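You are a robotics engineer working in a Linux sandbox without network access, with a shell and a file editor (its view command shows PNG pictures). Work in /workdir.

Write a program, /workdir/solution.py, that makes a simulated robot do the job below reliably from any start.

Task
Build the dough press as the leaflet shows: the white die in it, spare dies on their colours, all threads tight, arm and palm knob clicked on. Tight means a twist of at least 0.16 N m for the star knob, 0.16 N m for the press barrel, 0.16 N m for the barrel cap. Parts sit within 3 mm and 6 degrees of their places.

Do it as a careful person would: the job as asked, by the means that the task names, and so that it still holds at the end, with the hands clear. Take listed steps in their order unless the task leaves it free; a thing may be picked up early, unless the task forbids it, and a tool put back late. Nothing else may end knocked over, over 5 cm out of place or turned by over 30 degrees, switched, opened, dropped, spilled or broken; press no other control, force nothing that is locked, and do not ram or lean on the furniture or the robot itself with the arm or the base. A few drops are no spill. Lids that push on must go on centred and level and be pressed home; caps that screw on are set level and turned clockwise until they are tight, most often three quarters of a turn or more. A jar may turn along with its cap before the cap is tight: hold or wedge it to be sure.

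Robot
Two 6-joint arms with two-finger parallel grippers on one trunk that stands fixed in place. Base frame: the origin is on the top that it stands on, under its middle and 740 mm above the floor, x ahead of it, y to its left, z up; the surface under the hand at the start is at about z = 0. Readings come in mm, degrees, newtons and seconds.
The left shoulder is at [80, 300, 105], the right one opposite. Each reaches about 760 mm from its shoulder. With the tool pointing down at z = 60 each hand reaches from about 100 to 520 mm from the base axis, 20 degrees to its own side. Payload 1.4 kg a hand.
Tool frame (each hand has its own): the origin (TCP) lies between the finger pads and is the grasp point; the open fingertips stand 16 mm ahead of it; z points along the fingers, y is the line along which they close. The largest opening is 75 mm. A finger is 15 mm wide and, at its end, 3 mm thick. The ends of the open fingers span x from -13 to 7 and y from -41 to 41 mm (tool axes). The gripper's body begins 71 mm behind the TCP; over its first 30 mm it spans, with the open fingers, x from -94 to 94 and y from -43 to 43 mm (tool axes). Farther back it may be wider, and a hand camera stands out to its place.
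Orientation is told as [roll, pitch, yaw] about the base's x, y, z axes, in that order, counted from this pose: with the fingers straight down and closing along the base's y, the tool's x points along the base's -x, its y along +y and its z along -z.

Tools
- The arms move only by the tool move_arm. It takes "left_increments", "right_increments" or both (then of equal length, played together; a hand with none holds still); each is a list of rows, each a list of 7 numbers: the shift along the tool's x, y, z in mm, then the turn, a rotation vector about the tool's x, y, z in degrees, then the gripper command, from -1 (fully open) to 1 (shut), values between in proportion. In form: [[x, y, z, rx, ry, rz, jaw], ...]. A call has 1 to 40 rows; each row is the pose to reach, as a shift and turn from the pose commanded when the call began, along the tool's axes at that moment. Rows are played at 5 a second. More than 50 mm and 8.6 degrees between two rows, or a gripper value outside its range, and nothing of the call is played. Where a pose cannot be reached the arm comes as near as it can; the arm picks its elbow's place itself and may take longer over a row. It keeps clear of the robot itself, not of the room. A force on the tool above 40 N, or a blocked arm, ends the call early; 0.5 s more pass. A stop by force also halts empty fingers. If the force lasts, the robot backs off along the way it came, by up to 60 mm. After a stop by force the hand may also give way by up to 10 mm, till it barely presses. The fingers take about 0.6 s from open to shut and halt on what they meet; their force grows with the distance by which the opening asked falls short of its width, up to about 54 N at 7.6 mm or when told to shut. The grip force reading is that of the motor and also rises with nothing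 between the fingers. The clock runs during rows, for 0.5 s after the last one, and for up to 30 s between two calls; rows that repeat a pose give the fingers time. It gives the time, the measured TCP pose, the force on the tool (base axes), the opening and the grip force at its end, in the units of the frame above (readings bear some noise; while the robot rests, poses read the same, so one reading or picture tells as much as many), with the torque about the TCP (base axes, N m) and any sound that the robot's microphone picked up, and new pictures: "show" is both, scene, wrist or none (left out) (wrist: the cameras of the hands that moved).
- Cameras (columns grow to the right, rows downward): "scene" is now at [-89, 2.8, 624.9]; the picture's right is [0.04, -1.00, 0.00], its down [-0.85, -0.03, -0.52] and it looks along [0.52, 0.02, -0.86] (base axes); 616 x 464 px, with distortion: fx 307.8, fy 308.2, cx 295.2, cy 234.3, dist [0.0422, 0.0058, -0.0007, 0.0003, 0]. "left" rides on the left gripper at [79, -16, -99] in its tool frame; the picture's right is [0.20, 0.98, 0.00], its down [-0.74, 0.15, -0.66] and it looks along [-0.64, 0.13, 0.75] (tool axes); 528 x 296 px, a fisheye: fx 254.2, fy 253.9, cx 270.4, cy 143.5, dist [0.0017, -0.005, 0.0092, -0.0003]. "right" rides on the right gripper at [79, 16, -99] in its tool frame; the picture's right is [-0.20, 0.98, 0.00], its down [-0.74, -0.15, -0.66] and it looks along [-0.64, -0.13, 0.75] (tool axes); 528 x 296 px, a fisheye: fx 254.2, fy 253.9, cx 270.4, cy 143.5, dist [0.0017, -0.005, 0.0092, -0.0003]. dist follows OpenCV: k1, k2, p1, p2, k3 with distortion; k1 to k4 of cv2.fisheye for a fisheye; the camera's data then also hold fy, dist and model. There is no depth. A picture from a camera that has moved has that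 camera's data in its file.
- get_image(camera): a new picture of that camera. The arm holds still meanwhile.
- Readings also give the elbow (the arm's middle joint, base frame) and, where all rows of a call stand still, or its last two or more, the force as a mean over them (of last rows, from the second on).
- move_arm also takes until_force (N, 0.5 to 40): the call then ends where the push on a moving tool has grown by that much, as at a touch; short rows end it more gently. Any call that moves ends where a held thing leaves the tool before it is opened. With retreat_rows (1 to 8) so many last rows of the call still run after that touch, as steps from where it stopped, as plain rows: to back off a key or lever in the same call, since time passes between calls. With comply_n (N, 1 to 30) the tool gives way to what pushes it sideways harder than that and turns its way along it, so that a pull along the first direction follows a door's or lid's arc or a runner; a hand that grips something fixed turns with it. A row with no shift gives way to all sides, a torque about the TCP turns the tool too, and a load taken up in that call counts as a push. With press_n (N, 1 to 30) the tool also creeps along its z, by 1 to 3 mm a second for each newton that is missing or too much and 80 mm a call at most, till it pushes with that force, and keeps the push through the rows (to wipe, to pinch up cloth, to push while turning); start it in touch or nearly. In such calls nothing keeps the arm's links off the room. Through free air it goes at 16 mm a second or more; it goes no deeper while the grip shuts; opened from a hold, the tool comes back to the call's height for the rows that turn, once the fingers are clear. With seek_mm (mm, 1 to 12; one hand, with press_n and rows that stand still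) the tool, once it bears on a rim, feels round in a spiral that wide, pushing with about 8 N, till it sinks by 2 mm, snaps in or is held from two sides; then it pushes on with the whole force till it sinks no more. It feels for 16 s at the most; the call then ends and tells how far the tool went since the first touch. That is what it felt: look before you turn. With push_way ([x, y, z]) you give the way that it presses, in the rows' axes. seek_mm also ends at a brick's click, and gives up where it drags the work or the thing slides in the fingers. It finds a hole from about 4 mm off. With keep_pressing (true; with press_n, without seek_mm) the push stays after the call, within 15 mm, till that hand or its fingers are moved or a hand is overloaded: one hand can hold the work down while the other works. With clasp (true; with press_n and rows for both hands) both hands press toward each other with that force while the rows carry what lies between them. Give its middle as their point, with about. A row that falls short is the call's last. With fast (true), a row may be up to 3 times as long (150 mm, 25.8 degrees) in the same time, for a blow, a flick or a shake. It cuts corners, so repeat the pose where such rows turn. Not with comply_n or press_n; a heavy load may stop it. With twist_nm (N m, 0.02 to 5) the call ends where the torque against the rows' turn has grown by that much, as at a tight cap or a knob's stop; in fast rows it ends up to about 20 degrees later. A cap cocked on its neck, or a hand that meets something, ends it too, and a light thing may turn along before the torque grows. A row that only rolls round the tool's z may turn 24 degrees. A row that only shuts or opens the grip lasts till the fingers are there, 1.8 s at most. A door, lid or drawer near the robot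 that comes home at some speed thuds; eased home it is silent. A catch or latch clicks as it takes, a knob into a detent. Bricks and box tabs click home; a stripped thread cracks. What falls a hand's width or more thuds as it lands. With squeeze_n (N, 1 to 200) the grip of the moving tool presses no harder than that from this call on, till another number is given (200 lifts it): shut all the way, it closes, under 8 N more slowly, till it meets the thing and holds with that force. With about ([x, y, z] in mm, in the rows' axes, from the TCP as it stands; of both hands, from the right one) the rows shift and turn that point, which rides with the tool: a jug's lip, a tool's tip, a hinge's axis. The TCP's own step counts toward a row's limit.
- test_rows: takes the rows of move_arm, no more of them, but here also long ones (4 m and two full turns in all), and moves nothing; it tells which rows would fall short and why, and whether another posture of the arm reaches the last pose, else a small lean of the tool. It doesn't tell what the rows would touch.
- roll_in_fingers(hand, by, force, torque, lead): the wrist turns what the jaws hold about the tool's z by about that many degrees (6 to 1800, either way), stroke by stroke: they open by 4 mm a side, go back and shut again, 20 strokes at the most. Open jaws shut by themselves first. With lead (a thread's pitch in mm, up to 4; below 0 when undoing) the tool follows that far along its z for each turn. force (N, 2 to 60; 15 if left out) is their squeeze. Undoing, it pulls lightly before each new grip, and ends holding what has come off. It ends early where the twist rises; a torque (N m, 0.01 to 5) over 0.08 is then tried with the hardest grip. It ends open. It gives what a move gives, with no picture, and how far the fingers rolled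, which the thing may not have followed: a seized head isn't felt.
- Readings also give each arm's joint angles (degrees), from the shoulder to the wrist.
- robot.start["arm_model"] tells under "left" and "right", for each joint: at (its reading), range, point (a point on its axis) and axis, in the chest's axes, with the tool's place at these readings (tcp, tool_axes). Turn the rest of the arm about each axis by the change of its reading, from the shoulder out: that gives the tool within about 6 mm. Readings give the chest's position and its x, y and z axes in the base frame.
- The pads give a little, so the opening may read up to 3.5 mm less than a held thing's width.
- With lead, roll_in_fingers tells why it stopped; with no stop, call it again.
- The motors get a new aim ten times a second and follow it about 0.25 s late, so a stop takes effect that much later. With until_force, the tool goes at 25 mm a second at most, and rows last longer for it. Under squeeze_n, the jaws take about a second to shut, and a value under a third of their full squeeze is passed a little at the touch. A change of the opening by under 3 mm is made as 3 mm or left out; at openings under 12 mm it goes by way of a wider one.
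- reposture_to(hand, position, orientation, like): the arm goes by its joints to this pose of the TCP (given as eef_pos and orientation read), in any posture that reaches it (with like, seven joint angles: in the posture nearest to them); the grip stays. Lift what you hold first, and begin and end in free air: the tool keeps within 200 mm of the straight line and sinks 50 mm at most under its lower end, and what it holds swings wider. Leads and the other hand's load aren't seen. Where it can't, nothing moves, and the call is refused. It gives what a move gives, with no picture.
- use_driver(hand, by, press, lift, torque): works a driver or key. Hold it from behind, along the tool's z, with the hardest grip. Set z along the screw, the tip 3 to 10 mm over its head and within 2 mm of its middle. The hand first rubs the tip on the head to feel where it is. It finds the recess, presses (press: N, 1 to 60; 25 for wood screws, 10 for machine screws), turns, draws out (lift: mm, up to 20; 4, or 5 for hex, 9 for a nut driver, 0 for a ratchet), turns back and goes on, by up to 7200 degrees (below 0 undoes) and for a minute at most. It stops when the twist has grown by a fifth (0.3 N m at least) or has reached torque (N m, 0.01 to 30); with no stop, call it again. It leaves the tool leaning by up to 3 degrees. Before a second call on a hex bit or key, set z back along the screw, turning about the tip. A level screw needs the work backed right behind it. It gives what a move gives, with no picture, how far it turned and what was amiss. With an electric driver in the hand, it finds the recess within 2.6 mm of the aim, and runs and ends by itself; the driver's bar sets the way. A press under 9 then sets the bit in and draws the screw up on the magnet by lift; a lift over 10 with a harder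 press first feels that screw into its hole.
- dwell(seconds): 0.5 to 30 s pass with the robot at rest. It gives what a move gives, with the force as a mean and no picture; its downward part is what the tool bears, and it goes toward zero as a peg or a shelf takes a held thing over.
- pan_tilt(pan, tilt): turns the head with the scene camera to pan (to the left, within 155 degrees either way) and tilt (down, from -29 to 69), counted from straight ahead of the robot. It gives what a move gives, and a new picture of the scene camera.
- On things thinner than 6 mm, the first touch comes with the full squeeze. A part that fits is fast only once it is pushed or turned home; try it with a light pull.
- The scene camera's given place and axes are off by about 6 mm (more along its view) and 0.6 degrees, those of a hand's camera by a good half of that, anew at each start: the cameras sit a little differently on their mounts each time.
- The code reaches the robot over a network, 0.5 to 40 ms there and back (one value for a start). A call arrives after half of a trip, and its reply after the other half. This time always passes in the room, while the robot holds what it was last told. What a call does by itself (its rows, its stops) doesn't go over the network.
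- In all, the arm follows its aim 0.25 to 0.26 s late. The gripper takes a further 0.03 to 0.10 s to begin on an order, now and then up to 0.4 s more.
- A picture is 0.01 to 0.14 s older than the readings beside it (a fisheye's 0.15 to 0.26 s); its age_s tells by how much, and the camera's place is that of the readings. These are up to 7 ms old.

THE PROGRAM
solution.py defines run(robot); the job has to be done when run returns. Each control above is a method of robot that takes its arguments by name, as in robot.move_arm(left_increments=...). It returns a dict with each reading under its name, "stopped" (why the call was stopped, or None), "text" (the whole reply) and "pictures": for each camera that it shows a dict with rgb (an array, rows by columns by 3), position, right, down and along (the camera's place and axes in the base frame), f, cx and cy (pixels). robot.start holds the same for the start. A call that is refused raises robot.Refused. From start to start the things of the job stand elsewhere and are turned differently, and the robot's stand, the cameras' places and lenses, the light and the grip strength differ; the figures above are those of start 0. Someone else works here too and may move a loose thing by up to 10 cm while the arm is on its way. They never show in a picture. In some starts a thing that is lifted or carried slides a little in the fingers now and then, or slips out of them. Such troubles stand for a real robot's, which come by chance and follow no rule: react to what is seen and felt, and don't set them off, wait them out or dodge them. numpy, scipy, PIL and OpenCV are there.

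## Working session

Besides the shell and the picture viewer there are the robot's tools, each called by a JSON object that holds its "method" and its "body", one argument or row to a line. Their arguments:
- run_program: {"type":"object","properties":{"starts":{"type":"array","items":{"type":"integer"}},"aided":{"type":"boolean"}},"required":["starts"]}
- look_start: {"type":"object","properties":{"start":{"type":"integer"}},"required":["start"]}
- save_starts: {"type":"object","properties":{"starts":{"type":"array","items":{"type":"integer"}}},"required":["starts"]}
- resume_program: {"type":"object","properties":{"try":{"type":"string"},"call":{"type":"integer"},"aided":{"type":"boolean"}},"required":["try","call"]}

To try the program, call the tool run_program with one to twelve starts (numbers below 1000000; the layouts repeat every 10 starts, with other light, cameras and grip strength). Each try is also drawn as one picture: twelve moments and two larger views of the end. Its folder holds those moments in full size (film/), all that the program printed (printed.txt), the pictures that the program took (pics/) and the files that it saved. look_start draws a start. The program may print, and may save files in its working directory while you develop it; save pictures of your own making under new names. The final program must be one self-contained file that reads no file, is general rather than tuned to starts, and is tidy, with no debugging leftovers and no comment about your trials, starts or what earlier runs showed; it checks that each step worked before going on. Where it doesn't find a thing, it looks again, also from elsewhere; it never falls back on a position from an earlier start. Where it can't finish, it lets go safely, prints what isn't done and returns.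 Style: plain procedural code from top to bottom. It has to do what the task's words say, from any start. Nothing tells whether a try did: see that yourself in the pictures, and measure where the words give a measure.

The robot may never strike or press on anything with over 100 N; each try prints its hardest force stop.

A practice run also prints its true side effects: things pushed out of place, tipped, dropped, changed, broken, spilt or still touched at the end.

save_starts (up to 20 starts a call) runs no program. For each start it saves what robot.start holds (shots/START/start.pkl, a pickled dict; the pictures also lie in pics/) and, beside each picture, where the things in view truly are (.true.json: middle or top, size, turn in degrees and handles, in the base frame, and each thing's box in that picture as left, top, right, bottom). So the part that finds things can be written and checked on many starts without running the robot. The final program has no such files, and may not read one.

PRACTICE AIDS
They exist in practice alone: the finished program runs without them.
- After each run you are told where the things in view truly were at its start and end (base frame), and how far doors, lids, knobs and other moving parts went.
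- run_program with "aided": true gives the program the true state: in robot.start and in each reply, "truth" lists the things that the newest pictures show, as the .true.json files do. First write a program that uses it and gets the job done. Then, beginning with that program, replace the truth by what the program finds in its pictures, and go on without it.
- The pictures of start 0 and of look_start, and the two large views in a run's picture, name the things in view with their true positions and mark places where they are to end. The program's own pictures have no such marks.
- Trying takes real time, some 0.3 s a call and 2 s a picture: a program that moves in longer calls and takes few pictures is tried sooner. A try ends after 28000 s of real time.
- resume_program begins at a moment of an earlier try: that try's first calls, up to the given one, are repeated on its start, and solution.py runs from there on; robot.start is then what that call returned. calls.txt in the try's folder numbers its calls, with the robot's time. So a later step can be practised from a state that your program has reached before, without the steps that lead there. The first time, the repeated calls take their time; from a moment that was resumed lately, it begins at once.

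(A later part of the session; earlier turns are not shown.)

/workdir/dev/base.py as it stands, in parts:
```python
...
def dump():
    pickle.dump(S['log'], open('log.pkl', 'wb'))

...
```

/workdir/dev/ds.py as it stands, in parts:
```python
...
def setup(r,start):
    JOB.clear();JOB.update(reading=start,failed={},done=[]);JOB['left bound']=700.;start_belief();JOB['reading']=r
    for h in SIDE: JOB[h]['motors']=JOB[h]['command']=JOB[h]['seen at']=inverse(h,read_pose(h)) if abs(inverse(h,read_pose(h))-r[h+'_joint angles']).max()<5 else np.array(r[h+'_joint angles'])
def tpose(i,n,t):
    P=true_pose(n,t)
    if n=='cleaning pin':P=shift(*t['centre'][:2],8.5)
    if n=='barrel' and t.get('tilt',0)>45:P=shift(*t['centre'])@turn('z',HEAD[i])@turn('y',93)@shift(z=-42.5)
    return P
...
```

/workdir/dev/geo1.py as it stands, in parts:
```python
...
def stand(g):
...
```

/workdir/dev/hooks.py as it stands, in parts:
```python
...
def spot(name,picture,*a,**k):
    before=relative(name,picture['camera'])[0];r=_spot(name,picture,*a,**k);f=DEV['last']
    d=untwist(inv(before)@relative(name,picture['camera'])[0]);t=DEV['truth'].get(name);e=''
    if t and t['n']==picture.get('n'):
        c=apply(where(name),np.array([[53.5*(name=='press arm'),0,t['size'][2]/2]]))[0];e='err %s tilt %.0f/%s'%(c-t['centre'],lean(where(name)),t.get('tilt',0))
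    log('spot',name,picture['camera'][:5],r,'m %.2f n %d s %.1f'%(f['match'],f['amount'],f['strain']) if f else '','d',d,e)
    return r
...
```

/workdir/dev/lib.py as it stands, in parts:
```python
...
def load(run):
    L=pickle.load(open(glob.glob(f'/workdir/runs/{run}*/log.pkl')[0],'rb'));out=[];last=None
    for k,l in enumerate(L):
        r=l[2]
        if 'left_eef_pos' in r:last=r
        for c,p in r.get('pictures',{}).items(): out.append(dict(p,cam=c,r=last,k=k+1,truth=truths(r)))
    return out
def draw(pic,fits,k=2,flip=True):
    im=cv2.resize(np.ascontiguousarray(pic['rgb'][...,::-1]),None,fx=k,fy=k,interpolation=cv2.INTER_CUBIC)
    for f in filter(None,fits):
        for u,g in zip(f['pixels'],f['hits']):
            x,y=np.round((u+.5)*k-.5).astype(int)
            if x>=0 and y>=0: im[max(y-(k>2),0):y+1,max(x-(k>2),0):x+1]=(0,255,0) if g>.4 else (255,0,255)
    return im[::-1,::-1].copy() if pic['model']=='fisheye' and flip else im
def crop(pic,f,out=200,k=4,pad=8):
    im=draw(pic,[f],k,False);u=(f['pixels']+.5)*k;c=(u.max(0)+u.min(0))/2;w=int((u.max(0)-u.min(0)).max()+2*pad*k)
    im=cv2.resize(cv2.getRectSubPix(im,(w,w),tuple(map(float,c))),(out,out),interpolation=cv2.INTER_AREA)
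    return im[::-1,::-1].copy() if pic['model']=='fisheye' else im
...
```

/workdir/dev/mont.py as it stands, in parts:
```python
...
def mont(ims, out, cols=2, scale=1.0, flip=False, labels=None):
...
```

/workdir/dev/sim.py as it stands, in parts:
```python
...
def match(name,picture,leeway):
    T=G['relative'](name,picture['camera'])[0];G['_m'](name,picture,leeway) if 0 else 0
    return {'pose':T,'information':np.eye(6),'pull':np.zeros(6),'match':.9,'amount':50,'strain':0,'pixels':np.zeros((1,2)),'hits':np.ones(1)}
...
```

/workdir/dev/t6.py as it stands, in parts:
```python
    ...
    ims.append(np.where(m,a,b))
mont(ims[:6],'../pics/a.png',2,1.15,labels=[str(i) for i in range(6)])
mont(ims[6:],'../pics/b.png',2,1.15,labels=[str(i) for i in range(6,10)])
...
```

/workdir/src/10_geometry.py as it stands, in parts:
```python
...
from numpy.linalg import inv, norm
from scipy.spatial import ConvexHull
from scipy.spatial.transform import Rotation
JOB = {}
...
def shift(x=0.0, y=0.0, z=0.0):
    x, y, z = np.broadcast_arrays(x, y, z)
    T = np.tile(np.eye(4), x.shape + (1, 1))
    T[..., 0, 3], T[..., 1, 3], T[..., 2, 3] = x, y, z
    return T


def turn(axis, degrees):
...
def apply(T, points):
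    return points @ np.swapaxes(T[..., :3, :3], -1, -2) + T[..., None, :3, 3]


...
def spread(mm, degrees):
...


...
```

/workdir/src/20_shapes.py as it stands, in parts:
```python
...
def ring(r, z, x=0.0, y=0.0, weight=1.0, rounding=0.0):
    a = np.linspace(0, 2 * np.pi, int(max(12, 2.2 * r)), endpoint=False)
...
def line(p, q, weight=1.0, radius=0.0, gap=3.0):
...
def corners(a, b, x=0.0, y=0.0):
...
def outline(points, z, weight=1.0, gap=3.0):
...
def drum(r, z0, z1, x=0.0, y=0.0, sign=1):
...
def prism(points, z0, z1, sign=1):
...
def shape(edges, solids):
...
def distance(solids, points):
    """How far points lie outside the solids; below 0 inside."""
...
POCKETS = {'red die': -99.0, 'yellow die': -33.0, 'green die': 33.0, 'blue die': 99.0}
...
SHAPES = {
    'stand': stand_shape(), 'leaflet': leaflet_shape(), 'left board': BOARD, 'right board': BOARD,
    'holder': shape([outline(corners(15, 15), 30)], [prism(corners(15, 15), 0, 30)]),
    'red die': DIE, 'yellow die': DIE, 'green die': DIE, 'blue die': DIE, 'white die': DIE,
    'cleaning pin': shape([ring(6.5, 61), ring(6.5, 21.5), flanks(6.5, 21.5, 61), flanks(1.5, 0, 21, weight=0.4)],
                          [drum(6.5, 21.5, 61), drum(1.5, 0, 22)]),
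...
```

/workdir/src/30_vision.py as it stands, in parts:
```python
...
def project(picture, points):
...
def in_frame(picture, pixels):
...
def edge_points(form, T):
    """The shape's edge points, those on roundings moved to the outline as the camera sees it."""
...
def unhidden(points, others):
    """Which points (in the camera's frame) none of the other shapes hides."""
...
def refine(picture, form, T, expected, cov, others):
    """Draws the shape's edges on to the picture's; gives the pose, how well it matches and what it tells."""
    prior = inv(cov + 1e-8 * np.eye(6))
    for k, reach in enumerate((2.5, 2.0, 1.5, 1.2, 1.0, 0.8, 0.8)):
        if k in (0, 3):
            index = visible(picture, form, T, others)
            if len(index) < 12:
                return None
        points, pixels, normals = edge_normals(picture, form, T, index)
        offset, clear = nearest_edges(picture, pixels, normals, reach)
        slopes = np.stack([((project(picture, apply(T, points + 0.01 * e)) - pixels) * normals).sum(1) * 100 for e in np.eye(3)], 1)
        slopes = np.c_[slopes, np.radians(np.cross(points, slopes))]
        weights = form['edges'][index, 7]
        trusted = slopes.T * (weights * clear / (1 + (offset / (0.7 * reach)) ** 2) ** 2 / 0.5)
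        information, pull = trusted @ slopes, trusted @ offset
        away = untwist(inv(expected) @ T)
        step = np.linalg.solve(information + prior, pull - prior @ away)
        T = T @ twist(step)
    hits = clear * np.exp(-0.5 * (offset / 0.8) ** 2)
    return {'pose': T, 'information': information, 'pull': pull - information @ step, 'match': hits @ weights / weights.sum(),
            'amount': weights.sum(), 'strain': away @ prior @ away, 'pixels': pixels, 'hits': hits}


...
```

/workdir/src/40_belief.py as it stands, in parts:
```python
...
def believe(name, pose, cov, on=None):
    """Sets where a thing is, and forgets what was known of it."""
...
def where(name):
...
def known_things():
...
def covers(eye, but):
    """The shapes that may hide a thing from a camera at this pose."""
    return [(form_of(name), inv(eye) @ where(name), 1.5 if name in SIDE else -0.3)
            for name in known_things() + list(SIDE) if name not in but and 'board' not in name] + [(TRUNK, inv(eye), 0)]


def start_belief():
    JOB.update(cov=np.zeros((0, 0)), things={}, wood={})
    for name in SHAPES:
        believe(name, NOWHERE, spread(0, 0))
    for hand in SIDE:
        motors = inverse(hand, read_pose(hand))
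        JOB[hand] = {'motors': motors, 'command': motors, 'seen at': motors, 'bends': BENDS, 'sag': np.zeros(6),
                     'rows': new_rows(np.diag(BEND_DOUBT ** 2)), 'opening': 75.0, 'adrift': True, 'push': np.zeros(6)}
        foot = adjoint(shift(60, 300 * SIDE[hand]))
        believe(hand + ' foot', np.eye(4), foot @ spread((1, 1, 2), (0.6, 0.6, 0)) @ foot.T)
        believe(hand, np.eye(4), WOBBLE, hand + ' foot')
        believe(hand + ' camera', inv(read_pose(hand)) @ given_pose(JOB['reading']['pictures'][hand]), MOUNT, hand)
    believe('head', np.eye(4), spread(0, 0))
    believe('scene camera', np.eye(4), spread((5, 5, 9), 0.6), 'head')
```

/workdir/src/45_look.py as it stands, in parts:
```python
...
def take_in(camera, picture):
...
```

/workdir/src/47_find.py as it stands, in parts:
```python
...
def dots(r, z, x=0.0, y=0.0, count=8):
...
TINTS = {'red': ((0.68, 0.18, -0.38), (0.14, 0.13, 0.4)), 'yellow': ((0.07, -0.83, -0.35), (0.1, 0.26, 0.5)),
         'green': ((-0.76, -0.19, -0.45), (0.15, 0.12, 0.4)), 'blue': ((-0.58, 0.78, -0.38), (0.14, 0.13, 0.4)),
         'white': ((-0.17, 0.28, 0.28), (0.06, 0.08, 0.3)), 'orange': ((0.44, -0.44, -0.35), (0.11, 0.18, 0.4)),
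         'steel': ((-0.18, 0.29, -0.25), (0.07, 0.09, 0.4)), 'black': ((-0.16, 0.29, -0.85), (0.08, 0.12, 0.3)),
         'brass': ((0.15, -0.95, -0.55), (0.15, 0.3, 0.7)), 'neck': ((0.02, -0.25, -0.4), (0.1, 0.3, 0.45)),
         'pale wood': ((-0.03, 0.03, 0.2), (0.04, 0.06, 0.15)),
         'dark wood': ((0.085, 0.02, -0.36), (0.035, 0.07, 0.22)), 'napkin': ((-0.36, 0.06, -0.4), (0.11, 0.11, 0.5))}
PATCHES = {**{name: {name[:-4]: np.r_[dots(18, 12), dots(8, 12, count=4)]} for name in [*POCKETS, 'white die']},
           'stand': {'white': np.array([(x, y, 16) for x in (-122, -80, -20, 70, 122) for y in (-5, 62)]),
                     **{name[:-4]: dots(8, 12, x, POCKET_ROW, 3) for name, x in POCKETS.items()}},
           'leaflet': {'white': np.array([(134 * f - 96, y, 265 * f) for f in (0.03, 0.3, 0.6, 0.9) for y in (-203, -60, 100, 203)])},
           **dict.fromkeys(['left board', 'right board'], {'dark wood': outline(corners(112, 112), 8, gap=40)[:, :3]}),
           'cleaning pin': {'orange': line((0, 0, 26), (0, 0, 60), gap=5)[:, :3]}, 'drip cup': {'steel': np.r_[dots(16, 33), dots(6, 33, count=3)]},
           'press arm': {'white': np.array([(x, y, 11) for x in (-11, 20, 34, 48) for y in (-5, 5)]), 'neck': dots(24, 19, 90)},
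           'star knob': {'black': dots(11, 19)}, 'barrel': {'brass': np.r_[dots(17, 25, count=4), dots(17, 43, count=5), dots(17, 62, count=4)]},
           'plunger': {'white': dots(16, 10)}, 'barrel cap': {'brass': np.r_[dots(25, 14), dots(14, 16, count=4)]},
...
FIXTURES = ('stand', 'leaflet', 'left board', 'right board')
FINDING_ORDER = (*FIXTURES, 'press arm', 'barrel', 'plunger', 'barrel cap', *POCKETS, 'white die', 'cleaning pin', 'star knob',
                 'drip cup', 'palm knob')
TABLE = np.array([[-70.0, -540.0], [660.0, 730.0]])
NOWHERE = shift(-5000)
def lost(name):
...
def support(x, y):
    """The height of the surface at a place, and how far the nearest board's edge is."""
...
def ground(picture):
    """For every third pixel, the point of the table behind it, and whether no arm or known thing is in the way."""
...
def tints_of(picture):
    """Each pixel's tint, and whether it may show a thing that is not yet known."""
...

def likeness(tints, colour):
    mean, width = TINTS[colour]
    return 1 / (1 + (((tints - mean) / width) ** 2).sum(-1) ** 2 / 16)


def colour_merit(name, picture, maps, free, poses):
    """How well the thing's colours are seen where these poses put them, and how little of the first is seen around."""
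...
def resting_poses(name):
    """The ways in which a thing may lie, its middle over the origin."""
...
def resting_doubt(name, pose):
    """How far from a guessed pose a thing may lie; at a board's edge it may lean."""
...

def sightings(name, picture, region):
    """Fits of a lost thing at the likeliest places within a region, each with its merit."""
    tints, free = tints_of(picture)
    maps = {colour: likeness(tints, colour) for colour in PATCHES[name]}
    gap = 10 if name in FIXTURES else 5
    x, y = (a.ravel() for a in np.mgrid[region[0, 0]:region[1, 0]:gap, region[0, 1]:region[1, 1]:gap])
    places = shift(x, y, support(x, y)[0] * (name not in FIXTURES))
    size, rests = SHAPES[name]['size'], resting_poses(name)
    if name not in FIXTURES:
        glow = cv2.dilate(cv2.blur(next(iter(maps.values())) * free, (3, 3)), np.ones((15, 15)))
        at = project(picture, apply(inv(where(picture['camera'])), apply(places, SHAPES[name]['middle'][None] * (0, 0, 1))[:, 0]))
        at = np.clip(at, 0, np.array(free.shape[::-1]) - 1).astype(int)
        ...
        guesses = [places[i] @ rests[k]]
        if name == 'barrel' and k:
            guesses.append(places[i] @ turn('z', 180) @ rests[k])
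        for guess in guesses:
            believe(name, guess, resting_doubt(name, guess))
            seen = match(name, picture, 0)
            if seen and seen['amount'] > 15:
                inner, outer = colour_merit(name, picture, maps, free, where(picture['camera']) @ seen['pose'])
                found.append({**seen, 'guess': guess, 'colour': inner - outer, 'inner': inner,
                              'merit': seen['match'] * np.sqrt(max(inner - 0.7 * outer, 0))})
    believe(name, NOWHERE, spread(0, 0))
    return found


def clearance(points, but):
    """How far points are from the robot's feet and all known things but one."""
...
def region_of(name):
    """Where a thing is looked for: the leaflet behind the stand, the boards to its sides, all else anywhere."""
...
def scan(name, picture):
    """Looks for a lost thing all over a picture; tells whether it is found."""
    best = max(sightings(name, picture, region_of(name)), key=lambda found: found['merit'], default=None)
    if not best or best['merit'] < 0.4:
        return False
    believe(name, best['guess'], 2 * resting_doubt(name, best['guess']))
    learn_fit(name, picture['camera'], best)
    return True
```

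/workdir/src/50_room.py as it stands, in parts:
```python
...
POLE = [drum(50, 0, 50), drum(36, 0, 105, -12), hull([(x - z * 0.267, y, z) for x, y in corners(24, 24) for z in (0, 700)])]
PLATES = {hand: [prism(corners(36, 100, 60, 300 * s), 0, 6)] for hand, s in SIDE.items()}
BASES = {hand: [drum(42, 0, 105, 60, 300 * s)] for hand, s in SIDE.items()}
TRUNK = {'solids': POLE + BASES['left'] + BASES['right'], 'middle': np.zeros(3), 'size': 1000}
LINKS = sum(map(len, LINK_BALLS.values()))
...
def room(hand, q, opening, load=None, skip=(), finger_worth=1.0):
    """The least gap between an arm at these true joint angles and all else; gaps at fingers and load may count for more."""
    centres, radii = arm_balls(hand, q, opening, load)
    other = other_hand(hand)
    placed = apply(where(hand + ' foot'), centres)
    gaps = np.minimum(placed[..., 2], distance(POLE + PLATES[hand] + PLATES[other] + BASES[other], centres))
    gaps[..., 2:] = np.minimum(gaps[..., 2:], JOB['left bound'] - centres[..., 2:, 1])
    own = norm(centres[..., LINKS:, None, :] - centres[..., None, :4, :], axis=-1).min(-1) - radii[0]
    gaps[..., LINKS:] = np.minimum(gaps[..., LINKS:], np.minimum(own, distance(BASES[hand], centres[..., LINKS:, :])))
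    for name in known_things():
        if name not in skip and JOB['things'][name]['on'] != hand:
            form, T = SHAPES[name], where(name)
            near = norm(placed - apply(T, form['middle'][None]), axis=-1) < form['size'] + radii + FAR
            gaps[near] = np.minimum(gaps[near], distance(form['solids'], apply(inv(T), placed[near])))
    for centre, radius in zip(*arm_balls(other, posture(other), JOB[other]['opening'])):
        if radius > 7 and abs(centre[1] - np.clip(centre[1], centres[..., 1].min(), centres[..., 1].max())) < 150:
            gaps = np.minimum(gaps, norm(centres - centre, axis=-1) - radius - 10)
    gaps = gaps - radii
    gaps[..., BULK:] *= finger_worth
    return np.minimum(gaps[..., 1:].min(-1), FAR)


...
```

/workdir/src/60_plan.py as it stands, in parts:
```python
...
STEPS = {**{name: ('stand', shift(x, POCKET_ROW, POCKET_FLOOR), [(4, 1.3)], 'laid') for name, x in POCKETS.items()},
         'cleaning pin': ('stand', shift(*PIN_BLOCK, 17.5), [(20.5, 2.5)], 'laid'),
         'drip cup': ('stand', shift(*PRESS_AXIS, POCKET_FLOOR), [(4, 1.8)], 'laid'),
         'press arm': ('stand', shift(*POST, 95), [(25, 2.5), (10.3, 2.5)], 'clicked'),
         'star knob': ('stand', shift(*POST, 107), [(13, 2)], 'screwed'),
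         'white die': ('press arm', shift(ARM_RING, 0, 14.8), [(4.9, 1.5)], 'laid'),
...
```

```bash
cd /workdir/dev; sed -i "s/r\[h+'_joint angles'\]/np.delete(r[h+'_joint angles'],2)/g" ds.py; export OMP_NUM_THREADS=1 OPENBLAS_NUM_THREADS=1; python3 c2.py sv 0:10 > /tmp/o1 & python3 c2.py sv 10:20 > /tmp/o2; wait; cat /tmp/o1 /tmp/o2
```

```text
20 4 13s barrel 0.00/0.60![ 177. -381.]
20 5 12s barrel 0.57/0.61![ 174. -381.]
21 4 13s leaflet(h) 0.00/0.73![504.  91.]
21 5 12s leaflet(h) 0.00/0.76![500.  93.]; green die 0.21/0.24; drip cup 0.00/0.41![419. 269.]; palm knob 0.43/0.24
22 4 13s press arm 0.00/0.36![456. 154.]
22 5 13s yellow die 0.00/0.19; green die 0.00/0.00; blue die 0.00/0.00; cleaning pin 0.00/0.09; drip cup(h) 0.00/0.54![459. -29.]
23 4 12s leaflet(h) 0.00/0.79![548.  68.]; barrel 0.45/0.60![ 284. -412.]
23 5 13s leaflet(h) 0.00/0.80![549.  67.]; barrel 0.61/0.65![ 291. -412.]; blue die 0.00/0.00
24 4 13s leaflet(h) 0.00/0.79![558.  80.]; press arm 0.00/0.37![275. 256.]; barrel 0.54/0.62![ 195. -147.]; green die 0.29/0.23
24 5 12s leaflet(h) 0.00/0.82![563.  76.]; press arm 0.00/0.37![492. -58.]; barrel 0.46/0.43; green die 0.20/0.28
25 4 13s 
25 5 12s blue die 0.00/0.00; drip cup 0.46/0.51![ 154. -372.]
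26 4 13s white die(h) 0.00/0.57![497. 281.]; palm knob 0.40/0.26
26 5 13s barrel 0.44/0.53![ 451. -373.]; blue die 0.00/0.00; white die(h) 0.00/0.53![159. 386.]; drip cup 0.00/0.40![459. -59.]; palm knob 0.44/0.24
27 4 14s leaflet(h) 0.00/0.67![519. 108.]; barrel 0.68/0.70![  93. -129.]; palm knob 0.45/0.37
27 5 13s leaflet(h) 0.00/0.65![514.  98.]; barrel 0.65/0.76![  93. -146.]; blue die 0.00/0.00
28 4 14s barrel 0.62/0.73![ 314. -141.]; star knob 0.49/0.47
28 5 13s barrel 0.65/0.77![ 133. -150.]; red die 0.00/0.00; blue die 0.00/0.00; star knob 0.49/0.47
29 4 13s leaflet(h) 0.00/0.83![556.  91.]; press arm 0.00/0.36![482. 365.]
29 5 13s leaflet(h) 0.00/0.82![551.  89.]; star knob 0.52/0.53![ 124. -392.]; drip cup 0.00/0.32
```

```bash
cd /workdir; python3 - <<'E'
def sub(f,a,b):
    s=open(f).read();assert a in s,(f,a);open(f,'w').write(s.replace(a,b))
f='src/47_find.py'
sub('src/30_vision.py',"'pixels': pixels, 'hits': hits}","'pixels': pixels, 'hits': hits, 'clear': clear, 'index': index}")
sub(f,"""def likeness(tints, colour):
    mean, width = TINTS[colour]
    return 1 / (1 + (((tints - mean) / width) ** 2).sum(-1) ** 2 / 16)
""","""def likeness(tints, colour):
    \"\"\"How like a colour each pixel is, and how unlike the table.\"\"\"
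    own, table = (1 / (1 + (((tints - TINTS[c][0]) / TINTS[c][1]) ** 2).sum(-1) ** 2 / 16) for c in (colour, 'wood'))
    return own if 'wood' in colour else own * own / (own + table)
""")
sub(f,"'pale wood': (","'wood': ((0.03, 0.0, -0.15), (0.07, 0.09, 0.4)), 'pale wood': (")
sub(f,"np.r_[dots(17, 25, count=4), dots(17, 43, count=5), dots(17, 62, count=4)]","np.r_[dots(22, 6, count=6), dots(20, 43, count=5), dots(20, 78, count=6)]")
sub(f,"def sightings(name, picture, region):","def sightings(name, picture, tints, free, region):")
sub(f,"    tints, free = tints_of(picture)\n    maps","    maps")
sub(f,"sightings(name, picture, region_of(name))","sightings(name, picture, *tints_of(picture), region_of(name))")
sub(f,"'inner': inner,","'inner': inner, 'outer': outer,")
E
cd dev; cat > c3.py <<'E'
"""collect candidate features with only the fixtures known"""
from ds import *
SV,ST,LTS=pickle.load(open('/tmp/ds.pkl','rb'))
def centre(n,P): return apply(P,SHAPES[n]['middle'][None])[0]
def test(s,c,st,r,p,T):
    i=s%10;setup(r,st);pic=take_in(c,p);A={**LTS[i],**T};out=[]
    if i==6:A['white die']=dict(centre=[553,441,6],yaw=0,size=[46,46,12])
    for n in FIXTURES:
        if c=='scene': scan(n,pic)
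        elif n in A: believe(n,tpose(i,n,A[n]),spread((2,2,.3),(.15,.15,1)));spot(n,pic)
        elif n=='leaflet': believe(n,shift(A['stand']['centre'][0]+285,A['stand']['centre'][1]),spread((20,20,.3),(.15,.15,2)));spot(n,pic)
    tf=tints_of(pic);C={n:centre(n,tpose(i,n,A[n])) for n in FINDING_ORDER[4:] if n in A}
    for n in FINDING_ORDER[4:]:
        F=sightings(n,pic,*tf,TABLE)
        for f in F:
            P=where(pic['camera'])@f['pose'];f['at']=centre(n,P);d={m:norm((f['at']-v)[:2]) for m,v in C.items()};m=min(d,key=d.get)
            f['on']=m if d[m]<45 else None;f['ok']=m==n and d[m]<25
            if n in('barrel','press arm') and f['ok']:
                Q=tpose(i,n,A[n]);k=2 if n=='barrel' else 0;f['ok']=P[:3,k]@Q[:3,k]>.7
            f['w']=SHAPES[n]['edges'][f['index'],7];f['pts']=SHAPES[n]['edges'][f['index'],:3];f['dist']=norm(f['pose'][:3,3])
        out.append(dict(s=s,c=c,k=p.get('k',0),n=n,vis=n in T,F=F,fix=[m for m in FIXTURES if lost(m)]))
    return out
if __name__=='__main__':
    D=[d for d in SV if d[1]=='scene']+[d for d in ST if d[1]=='scene']+[d for d in SV if d[1]!='scene'][::2]
    k=int(sys.argv[1]);pickle.dump(sum((test(*d) for d in D[k::2]),[]),open('/tmp/feat%d.pkl'%k,'wb'))
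E
export OMP_NUM_THREADS=1 OPENBLAS_NUM_THREADS=1; time (python3 c3.py 0 & python3 c3.py 1; wait)
```

```text
real	5m30.072s
user	10m45.307s
sys	0m4.817s
```

```bash
cd /workdir/dev; cat > c4.py <<'E'
import pickle,numpy as np,collections,sys
R=pickle.load(open('/tmp/feat0.pkl','rb'))+pickle.load(open('/tmp/feat1.pkl','rb'))
print('fixtures lost',collections.Counter((r['c'],tuple(r['fix'])) for r in R if r['n']=='barrel'))
def strong(f,k): c=f['clear'];return f['hits']/np.maximum(c+k*k*(1-c),1e-9)
def grp(f,h):
    P=f['pts'];ax=np.ptp(P,axis=0).argmax();o=np.argsort(P[:,ax],kind='stable')
    return min(h[g]@f['w'][g]/f['w'][g].sum() for g in np.array_split(o,3))
col=lambda f,a=.7:max(f['inner']-a*f['outer'],0)
M={'base':lambda f:f['match']*col(f)**.5,
 'base1':lambda f:f['match']*col(f,1),
 's2':lambda f:strong(f,2)@f['w']/f['w'].sum()*col(f)**.5,
 's3':lambda f:strong(f,3)@f['w']/f['w'].sum()*col(f)**.5,
 'g1':lambda f:grp(f,f['hits'])*col(f)**.5,
 'g2':lambda f:(grp(f,strong(f,2))*f['match'])**.5*col(f)**.5,
 'g2b':lambda f:(grp(f,strong(f,2))*f['match'])**.5*col(f,1)}
ORDER=['press arm','barrel cap','barrel','plunger','red die','yellow die','green die','blue die','white die','cleaning pin','star knob','drip cup','palm knob']
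for cam in ('scene','hand'):
  print(cam,'      '.join('%-15s'%m for m in M))
  for j,n in enumerate(ORDER):
    row=[]
    for m,fn in M.items():
        T=[];Fa=[];wrong=0
        for r in R:
            if r['n']!=n or (r['c']=='scene')!=(cam=='scene'): continue
            g=max([fn(f) for f in r['F'] if f['ok']],default=None);b=max([fn(f) for f in r['F'] if not f['ok'] and f['on'] not in ORDER[:j+1]],default=0)
            if g is not None and r['vis']: T.append(g);wrong+=b>g
            Fa.append(b)
        row.append('%.2f %.2f|%.2f %.2f %2d'%(*np.percentile(T,[50,15]),*np.percentile(Fa,[90,100]),wrong))
    print('%-8s'%n[-8:],'%2d/%2d'%(len(T),sum(r['vis'] for r in R if r['n']==n and (r['c']=='scene')==(cam=='scene'))),' '.join(row))
E
python3 c4.py
```

```text
fixtures lost Counter({('scene', ()): 60, ('right', ()): 25, ('left', ()): 20})
scene base                 base1                s2                   s3                   g1                   g2                   g2b            
ress arm 55/60 0.69 0.64|0.40 0.50  0 0.59 0.53|0.30 0.34  0 0.60 0.53|0.32 0.44  0 0.51 0.44|0.26 0.39  0 0.63 0.56|0.34 0.43  0 0.60 0.54|0.32 0.43  0 0.52 0.45|0.24 0.27  0
rrel cap 51/59 0.83 0.79|0.53 0.56  0 0.80 0.75|0.44 0.48  0 0.73 0.68|0.48 0.50  0 0.62 0.56|0.41 0.46  0 0.78 0.73|0.44 0.51  0 0.75 0.70|0.43 0.48  0 0.72 0.67|0.34 0.38  0
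barrel   59/60 0.69 0.59|0.43 0.48  1 0.60 0.48|0.34 0.41  2 0.60 0.50|0.35 0.42  1 0.50 0.41|0.28 0.36  0 0.62 0.42|0.33 0.37  1 0.59 0.44|0.32 0.36  1 0.50 0.37|0.25 0.31  2
plunger  56/60 0.77 0.74|0.66 0.78  1 0.71 0.64|0.62 0.74  2 0.66 0.63|0.57 0.69  2 0.56 0.52|0.48 0.59  2 0.71 0.64|0.56 0.67  1 0.66 0.60|0.53 0.66  3 0.60 0.53|0.49 0.65  3
red die  50/60 0.76 0.66|0.00 0.00  0 0.74 0.58|0.00 0.00  0 0.71 0.60|0.00 0.00  0 0.63 0.53|0.00 0.00  0 0.66 0.55|0.00 0.00  0 0.68 0.59|0.00 0.00  0 0.67 0.54|0.00 0.00  0
llow die 57/60 0.65 0.56|0.43 0.49  1 0.58 0.45|0.30 0.33  2 0.61 0.53|0.32 0.36  1 0.56 0.49|0.25 0.29  1 0.55 0.42|0.33 0.42  1 0.58 0.47|0.31 0.37  1 0.53 0.39|0.20 0.25  1
reen die 38/60 0.72 0.60|0.24 0.31  0 0.71 0.46|0.08 0.14  0 0.66 0.54|0.19 0.26  0 0.59 0.47|0.15 0.21  0 0.65 0.54|0.21 0.27  0 0.66 0.53|0.19 0.27  0 0.61 0.41|0.07 0.12  0
blue die 37/60 0.75 0.62|0.00 0.00  0 0.74 0.55|0.00 0.00  0 0.72 0.59|0.00 0.00  0 0.68 0.54|0.00 0.00  0 0.68 0.55|0.00 0.00  0 0.70 0.57|0.00 0.00  0 0.69 0.50|0.00 0.00  0
hite die 52/54 0.72 0.64|0.56 0.65  3 0.69 0.58|0.46 0.55  3 0.67 0.59|0.50 0.58  1 0.61 0.51|0.43 0.51  2 0.62 0.55|0.49 0.58  1 0.63 0.57|0.48 0.55  1 0.61 0.51|0.39 0.46  1
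ning pin 55/60 0.78 0.75|0.00 0.00  0 0.77 0.74|0.00 0.00  0 0.71 0.66|0.00 0.00  0 0.62 0.56|0.00 0.00  0 0.64 0.58|0.00 0.00  0 0.66 0.62|0.00 0.00  0 0.65 0.61|0.00 0.00  0
tar knob 51/60 0.75 0.61|0.54 0.63  2 0.72 0.46|0.42 0.54  3 0.68 0.55|0.49 0.52  1 0.59 0.48|0.42 0.46  1 0.64 0.49|0.43 0.54  1 0.63 0.52|0.43 0.53  1 0.61 0.41|0.33 0.45  1
drip cup 29/59 0.69 0.55|0.51 0.55  1 0.65 0.42|0.43 0.48  1 0.59 0.47|0.43 0.48  2 0.48 0.39|0.37 0.43  1 0.63 0.48|0.43 0.47  0 0.60 0.47|0.42 0.47  0 0.57 0.36|0.35 0.40  1
alm knob 47/60 0.54 0.46|0.33 0.42  0 0.40 0.27|0.24 0.32  3 0.41 0.34|0.26 0.30  0 0.32 0.26|0.21 0.25  0 0.47 0.36|0.28 0.33  1 0.40 0.32|0.24 0.30  1 0.28 0.21|0.17 0.23  2
hand base                 base1                s2                   s3                   g1                   g2                   g2b            
ress arm 20/45 0.71 0.65|0.39 0.50  0 0.65 0.52|0.28 0.33  0 0.63 0.57|0.32 0.41  0 0.54 0.49|0.26 0.33  0 0.67 0.59|0.31 0.40  0 0.64 0.57|0.31 0.38  0 0.58 0.48|0.21 0.28  0
rrel cap 13/45 0.78 0.48|0.43 0.59  1 0.77 0.23|0.34 0.46  1 0.66 0.40|0.34 0.52  1 0.52 0.32|0.29 0.45  1 0.74 0.43|0.38 0.49  1 0.69 0.40|0.35 0.48  1 0.68 0.19|0.27 0.40  1
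barrel   14/45 0.61 0.45|0.30 0.52  1 0.47 0.35|0.20 0.36  1 0.52 0.39|0.23 0.47  1 0.44 0.31|0.18 0.42  1 0.54 0.29|0.23 0.40  2 0.53 0.33|0.22 0.39  1 0.40 0.28|0.15 0.27  1
plunger  11/45 0.70 0.65|0.55 0.68  0 0.61 0.49|0.50 0.66  0 0.60 0.53|0.45 0.59  0 0.48 0.42|0.38 0.52  0 0.64 0.60|0.38 0.49  0 0.58 0.54|0.36 0.51  0 0.49 0.43|0.32 0.49  0
red die  19/44 0.69 0.61|0.00 0.54  0 0.69 0.52|0.00 0.35  0 0.62 0.54|0.00 0.47  0 0.54 0.46|0.00 0.39  0 0.55 0.47|0.00 0.46  0 0.59 0.51|0.00 0.47  0 0.57 0.43|0.00 0.31  0
llow die 16/45 0.69 0.63|0.34 0.57  0 0.66 0.59|0.20 0.45  0 0.64 0.59|0.25 0.51  0 0.58 0.53|0.19 0.45  0 0.57 0.49|0.26 0.47  0 0.60 0.54|0.26 0.48  0 0.57 0.51|0.14 0.38  0
reen die 15/44 0.70 0.54|0.00 0.27  0 0.68 0.33|0.00 0.13  0 0.62 0.51|0.00 0.21  0 0.55 0.45|0.00 0.15  0 0.58 0.45|0.00 0.23  0 0.61 0.48|0.00 0.20  0 0.59 0.28|0.00 0.09  0
blue die 13/42 0.66 0.62|0.00 0.00  0 0.66 0.60|0.00 0.00  0 0.63 0.58|0.00 0.00  0 0.57 0.53|0.00 0.00  0 0.54 0.43|0.00 0.00  0 0.58 0.51|0.00 0.00  0 0.57 0.51|0.00 0.00  0
hite die 15/40 0.63 0.59|0.45 0.50  0 0.57 0.48|0.36 0.39  0 0.56 0.50|0.36 0.41  0 0.48 0.43|0.30 0.35  0 0.51 0.41|0.38 0.44  0 0.52 0.44|0.36 0.40  0 0.47 0.40|0.28 0.33  0
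ning pin  9/45 0.65 0.38|0.00 0.11  0 0.53 0.22|0.00 0.02  0 0.59 0.32|0.00 0.09  0 0.51 0.26|0.00 0.08  0 0.55 0.19|0.00 0.08  0 0.57 0.20|0.00 0.08  0 0.46 0.13|0.00 0.02  0
tar knob 14/45 0.72 0.52|0.35 0.47  0 0.70 0.48|0.26 0.30  1 0.63 0.45|0.30 0.43  1 0.53 0.37|0.27 0.39  1 0.61 0.29|0.28 0.34  0 0.62 0.33|0.29 0.33  0 0.57 0.31|0.19 0.27  1
drip cup 10/42 0.68 0.54|0.44 0.74  0 0.64 0.39|0.35 0.66  1 0.58 0.45|0.37 0.65  0 0.48 0.38|0.30 0.57  0 0.61 0.49|0.36 0.58  0 0.58 0.47|0.35 0.61  0 0.55 0.34|0.29 0.54  1
alm knob 15/45 0.54 0.38|0.27 0.32  1 0.44 0.24|0.21 0.25  2 0.41 0.28|0.18 0.24  0 0.33 0.21|0.14 0.18  0 0.47 0.35|0.20 0.24  0 0.42 0.31|0.17 0.19  0 0.34 0.17|0.12 0.15  1
```

```bash
cd /workdir/dev; cat > c5.py <<'E'
from ds import *
SV,ST,LTS=pickle.load(open('/tmp/ds.pkl','rb'))
R=pickle.load(open('/tmp/feat0.pkl','rb'))+pickle.load(open('/tmp/feat1.pkl','rb'))
P={(d[0],d[1],d[4].get('k',0)):d[4] for d in SV+ST}
ORDER=['press arm','barrel cap','barrel','plunger','red die','yellow die','green die','blue die','white die','cleaning pin','star knob','drip cup','palm knob']
ims=[];lab=[]
for n in sys.argv[1:]:
    n=n.replace('_',' ');j=ORDER.index(n)
    L=sorted([(f['merit'],i,k) for i,r in enumerate(R) if r['n']==n for k,f in enumerate(r['F']) if not f['ok'] and f['on'] not in ORDER[:j+1]],reverse=True)[:8]
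    for m,i,k in L:
        r=R[i];f=r['F'][k];ims.append(crop(P[r['s'],r['c'],r['k']],f,175,4,14));lab.append('%d%s %.2f o%.1f'%(r['s'],r['c'][0],m,f['outer']))
mont(ims,'../pics/a.png',8,labels=lab)
E
python3 c5.py plunger white_die star_knob drip_cup barrel_cap yellow_die
```

```text
(no output)
```

View /workdir/pics/a.png

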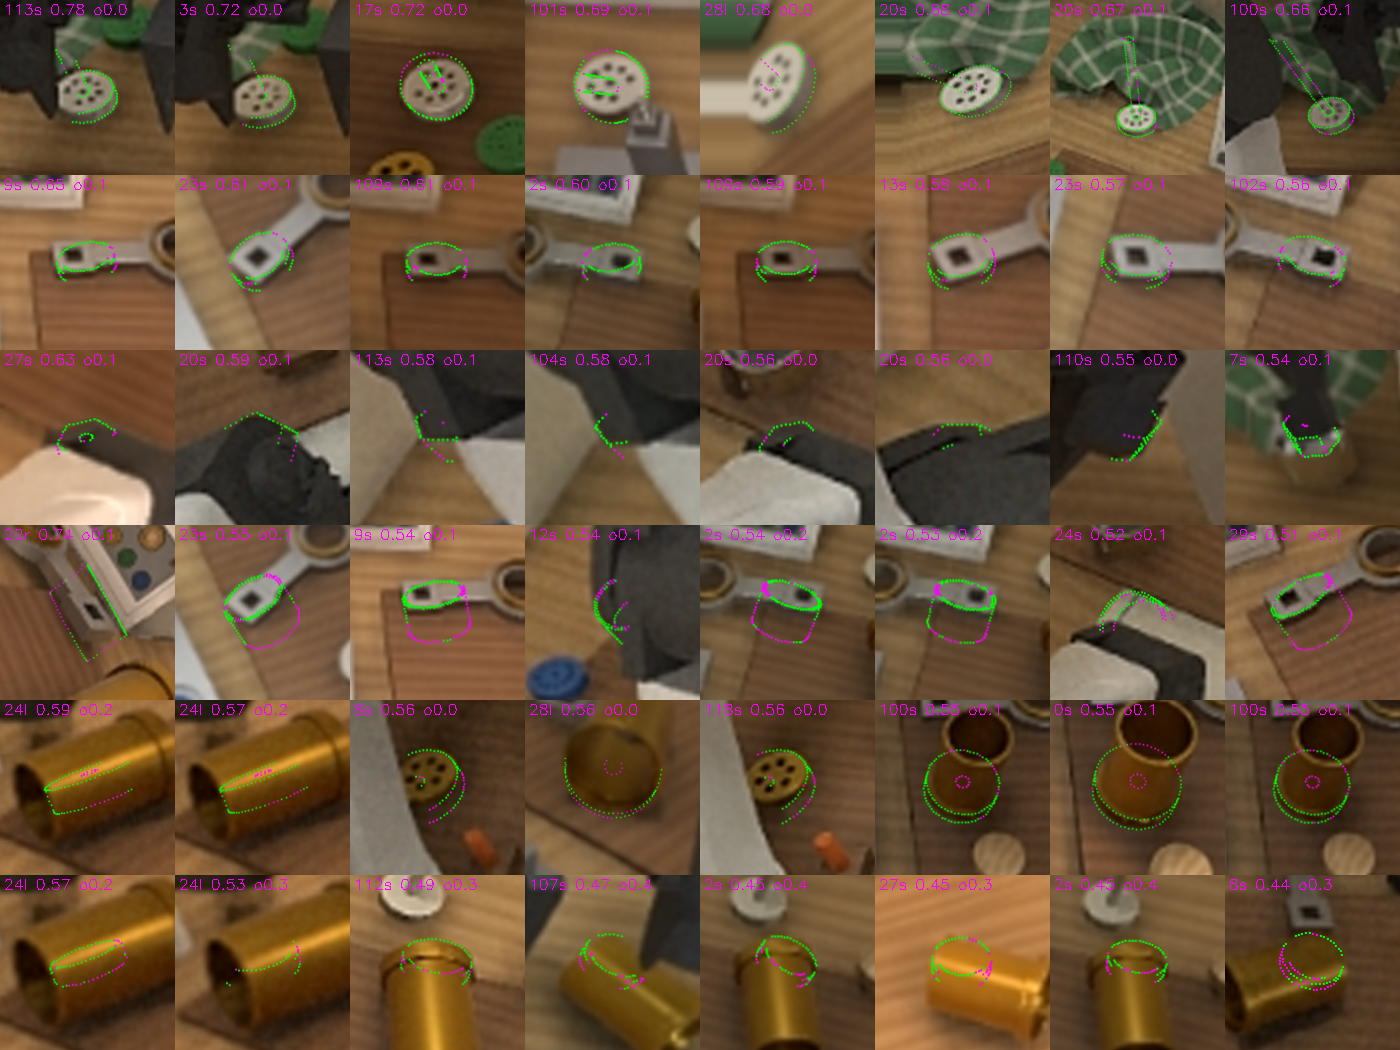

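```bash
cd /workdir; python3 - <<'E'
def sub(f,a,b):
    s=open(f).read();assert a in s,(f,a);open(f,'w').write(s.replace(a,b))
f='src/47_find.py'
s=open(f).read()
a=s.index('def sightings');s=s[:a]+'''def clearance(points):
    """How far points are from the robot's feet and all known things that stand on the table or the boards."""
    gaps = distance(TRUNK['solids'], points)
    for name in known_things():
        if name not in FLAT:
            gaps = np.minimum(gaps, distance(SHAPES[name]['solids'], apply(inv(where(name)), points)))
    return gaps


def middle_of(name):
    return apply(where(name), SHAPES[name]['middle'][None])[0]


def expected(name):
    """Where a lost thing is looked for first: where it last was, or else on its side of the stand."""
    if name in JOB['last'] or name == 'stand':
        return JOB['last'].get(name, TABLE.mean(0))
    return middle_of('stand')[:2] + ((280, 0) if name == 'leaflet' else (20, 290 if name in ON_THE_LEFT else -290))


def lose(name):
    if not lost(name):
        JOB['last'][name] = middle_of(name)[:2]
    believe(name, NOWHERE, spread(0, 0))


def sightings(name, picture, tints, free):
    """Fits of a lost thing at the places where its colours are, each with its merit."""
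    form, eye, rests = SHAPES[name], where(picture['camera']), resting_poses(name)
    maps = {colour: likeness(tints, colour) for colour in PATCHES[name]}
    low, high = expected(name) + [[-170], [170]] if name in FIXTURES else TABLE
    gap = 10 if name in FIXTURES else 5
    x, y = (a.ravel() for a in np.mgrid[low[0]:high[0]:gap, low[1]:high[1]:gap])
    places = shift(x, y, support(x, y)[0] * (name not in FIXTURES))
    if name not in FIXTURES:
        glow = cv2.dilate(cv2.blur(next(iter(maps.values())) * free, (3, 3)), np.ones((21, 21)))
        at = project(picture, apply(inv(eye), places[:, :3, 3] + form['middle'] * (0, 0, 0.7)))
        at = np.clip(at, 0, np.array(free.shape[::-1]) - 1).astype(int)
        places = places[(glow[at[:, 1], at[:, 0]] > 0.25) & (clearance(places[:, :3, 3] + (0, 0, 4)) > 8)]
    if not len(places):
        return []
    merits = np.array([np.subtract(*colour_merit(name, picture, maps, free, places @ rest)) for rest in rests])
    least, found = max(0.12, 0.4 * merits.max()), []
    for _ in range(3 if name in FIXTURES else 6):
        k, i = np.unravel_index(merits.argmax(), merits.shape)
        if merits[k, i] < least:
            break
        merits[:, norm((places - places[i])[:, :2, 3], axis=1) < max(25, 0.45 * form['size'])] = 0
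        for heading in (0, 180) if name == 'barrel' and k else (0,):
            guess = places[i] @ turn('z', heading) @ rests[k]
            believe(name, guess, resting_doubt(name, guess))
            seen = match(name, picture, 0)
            if seen:
                inner, outer = colour_merit(name, picture, maps, free, eye @ seen['pose'])
                whole = unhidden(apply(seen['pose'], edge_points(form, seen['pose'])), [(form, seen['pose'], -0.15)]) @ form['edges'][:, 7]
                place = places[i, :3, 3]
                merit = (seen['match'] * np.sqrt(max(inner - 0.7 * outer, 0)) * (seen['amount'] / whole) ** 0.3
                         / (1 + (norm(place[:2] - expected(name)) / 520) ** 4)
                         * 0.7 ** sum(norm(place[:2] - other) < 20 for other in JOB['not at'].get(name, [])))
                found.append({**seen, 'name': name, 'guess': guess, 'place': place, 'merit': merit})
    believe(name, NOWHERE, spread(0, 0))
    return found


def scan(picture, names):
    """Looks for those of the things that are lost all over a picture; the best sightings take their places first."""
    names = [name for name in names if lost(name)]
    if not names:
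        return
    tints, free = tints_of(picture)
    for seen in sorted((seen for name in names for seen in sightings(name, picture, tints, free)), key=lambda seen: -seen['merit']):
        name = seen['name']
        if seen['merit'] > (0.33 if name == 'palm knob' else 0.44) and lost(name) and (
                name in FIXTURES or clearance(seen['place'] + (0, 0, 4)) > 12):
            believe(name, seen['guess'], 2 * resting_doubt(name, seen['guess']))
            learn_fit(name, picture['camera'], seen)
    if lost('holder') and not lost('cleaning pin'):
        believe('holder', shift(*middle_of('cleaning pin')[:2]), spread(0, 0))


def chart(picture):
    """Notes where the table ends at the walls, and what the checked napkin covers."""
    tints, unknown = tints_of(picture)
    points, free = ground(picture)
    wood = np.maximum(likeness(tints, 'wood'), likeness(tints, 'dark wood'))[1::3, 1::3]
    for k, middle in enumerate((-280, 340)):
        strip = free & (abs(points[..., 1 - k] - middle) < 110) & (points[..., k] > 420)
        order = np.argsort(points[strip][:, k])
        if len(order) > 40:
            JOB['walls'][k] = points[strip][order[np.cumsum(wood[strip][order] - 0.5).argmax()], k]
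    x, y = np.mgrid[TABLE[0, 0]:JOB['walls'][0]:5, TABLE[0, 1]:JOB['walls'][1]:5]
    at = project(picture, apply(inv(where(picture['camera'])), np.stack([x, y, 0 * x + 15], -1)))
    cloth = cv2.remap(cv2.blur(likeness(tints, 'napkin') * unknown, (3, 3)), at.astype(np.float32), None, cv2.INTER_LINEAR) > 0.5
    cloth = cv2.morphologyEx(cloth.astype(np.uint8), cv2.MORPH_OPEN, np.ones((3, 3)))
    cloth = cv2.morphologyEx(cloth, cv2.MORPH_CLOSE, cv2.getStructuringElement(cv2.MORPH_ELLIPSE, (11, 11)))
    labels = cv2.connectedComponents(cloth)[1]
    areas = np.bincount(labels.ravel(), cloth.ravel())
    if areas.max() > 100:
        JOB['napkin'] = np.stack([x, y], -1)[labels == areas.argmax()]


def napkin_gap(points):
    return cKDTree(JOB['napkin']).query(points[..., :2])[0]


'''
open(f,'w').write(s)
sub(f,"""FINDING_ORDER = (*FIXTURES, 'press arm', 'barrel', 'plunger', 'barrel cap', *POCKETS, 'white die', 'cleaning pin', 'star knob',
                 'drip cup', 'palm knob')
""","ON_THE_LEFT = ('left board', *POCKETS, 'white die', 'cleaning pin', 'drip cup')\n")
sub('src/20_shapes.py',"'holder': shape([outline(corners(15, 15), 30)], [prism(corners(15, 15), 0, 30)]),","'holder': shape([ring(22, 30), ring(22, 0)], [drum(22, 0, 30)]),")
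open('src/20_shapes.py','w').write(open('src/20_shapes.py').read().rstrip()+"\nFLAT = ('left board', 'right board', 'holder')\n\n\n") if 0 else 0
s=open('src/20_shapes.py').read().rstrip();open('src/20_shapes.py','w').write(s+"\nFLAT = ('left board', 'right board', 'holder')\n\n\n")
sub('src/40_belief.py',"if name not in but and 'board' not in name]","if name not in (*but, *FLAT)]")
sub('src/10_geometry.py',"import ConvexHull","import ConvexHull, cKDTree")
sub('src/30_vision.py',", 'clear': clear, 'index': index}","}")
sub('src/50_room.py',"TRUNK = {'solids': POLE + BASES['left'] + BASES['right'],","TRUNK = {'solids': sum([*BASES.values(), *PLATES.values()], POLE),")
sub('src/50_room.py',"JOB['left bound'] - centres[..., 2:, 1])","(JOB['walls'] - placed[..., 2:, :2]).min(-1))")
sub('src/40_belief.py',"    JOB.update(cov=np.zeros((0, 0)), things={}, wood={})\n","""    JOB.update({'cov': np.zeros((0, 0)), 'things': {}, 'wood': {}, 'last': {}, 'not at': {}, 'failed': {}, 'done': [],
                'walls': np.array([620.0, 600.0]), 'napkin': np.array([[-5000.0, 0.0]])})
""")
E
cd dev; cat > c2.py <<'E'
from ds import *
SV,ST,LTS=pickle.load(open('/tmp/ds.pkl','rb'))
_lf=learn_fit;FITS=[]
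def learn_fit(n,c,f,*a): FITS.append(f);_lf(n,c,f,*a)
def centre(n,P): return apply(P,SHAPES[n]['middle'][None])[0]
def find_all(pic):
    scan(pic,['stand']);scan(pic,FIXTURES);scan(pic,STEPS);scan(pic,STEPS)
def report(i,T):
    A={**LTS[i],**T};msg=[]
    if i==6:A['white die']=dict(centre=[553,441,6],yaw=0,size=[46,46,12])
    M={f['name']:f['merit'] for f in FITS}
    for n in STEPS:
        if lost(n):
            if n in T: msg.append(n+' lost')
            continue
        Q=tpose(i,n,A[n]);e=norm((middle_of(n)-centre(n,Q))[:2]);k={'barrel':2,'press arm':0}.get(n)
        if e>22 or k is not None and where(n)[:3,k]@Q[:3,k]<.7: msg.append('%s WRONG %.2f %s'%(n,M[n],middle_of(n).round()))
        elif M[n]<.5: msg.append('%s %.2f'%(n,M[n]))
    return '; '.join(msg)
if __name__=='__main__':
  k=int(sys.argv[2])
  if sys.argv[1]=='sv':
    D=[d for d in SV if d[1]=='scene']
    for i in range(k,10,2):
        t=time.time();FITS.clear();T={}
        for j,(s,c,st,r,p,Tp) in enumerate(D[2*i:2*i+2]):
            if j==0: setup(r,st)
            pic=take_in(c,p);n0=len(FITS);find_all(pic);T.update(Tp)
            if j==0:
                chart(pic);im=draw(pic,FITS)
                for u in project(pic,apply(inv(where(pic['camera'])),np.c_[JOB['napkin'],np.full(len(JOB['napkin']),15)])): im[int(u[1]*2),int(u[0]*2)]=(0,0,255)
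                W=JOB['walls']
                for u in project(pic,apply(inv(where(pic['camera'])),np.r_[line((W[0],-400,9),(*W,9)),line((100,W[1],9),(*W,9))][:,:3])):
                    if in_frame(pic,u): im[int(u[1]*2),int(u[0]*2)]=(255,0,0)
                cv2.imwrite('/tmp/det%d.png'%i,im)
        print(i,'%.0fs'%(time.time()-t),JOB['walls'].round(),report(i,T),flush=True)
  else:
    for s,c,st,r,p,T in [d for d in ST if d[1]=='scene'][k::2]:
        FITS.clear();setup(r,st);find_all(take_in(c,p));print(s,report(s%10,T),flush=True)
E
sed -i "s/JOB.update(reading=start,failed={},done=\[\]);JOB\['left bound'\]=700.;/JOB.update(reading=start);/" ds.py
export OMP_NUM_THREADS=1 OPENBLAS_NUM_THREADS=1; python3 c2.py sv 0 > /tmp/o1 2>&1 & python3 c2.py sv 1 > /tmp/o2 2>&1; wait; sort /tmp/o1 /tmp/o2; python3 c2.py st 0 > /tmp/o1 2>&1 & python3 c2.py st 1 > /tmp/o2 2>&1; wait; sort -n /tmp/o1 /tmp/o2 | sed 's/ die//g' | cut -c1-200
```

```text
                                                         ~~~~~~^^^^^
                                                         ~~~~~~^^^^^
         ~^^^
         ~^^^
    elif M[n]<.5: msg.append('%s %.2f'%(n,M[n]))
    elif M[n]<.5: msg.append('%s %.2f'%(n,M[n]))
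    print(i,'%.0fs'%(time.time()-t),JOB['walls'].round(),report(i,T),flush=True)
    print(i,'%.0fs'%(time.time()-t),JOB['walls'].round(),report(i,T),flush=True)
  File "/workdir/dev/c2.py", line 18, in report
  File "/workdir/dev/c2.py", line 18, in report
  File "/workdir/dev/c2.py", line 36, in <module>
  File "/workdir/dev/c2.py", line 36, in <module>
KeyError: 'red die'
KeyError: 'red die'
Traceback (most recent call last):
Traceback (most recent call last):
  File "/workdir/dev/c2.py", line 18, in report
  File "/workdir/dev/c2.py", line 18, in report
  File "/workdir/dev/c2.py", line 39, in <module>
  File "/workdir/dev/c2.py", line 39, in <module>
KeyError: 'red'
KeyError: 'red'
Traceback (most recent call last):
Traceback (most recent call last):
```

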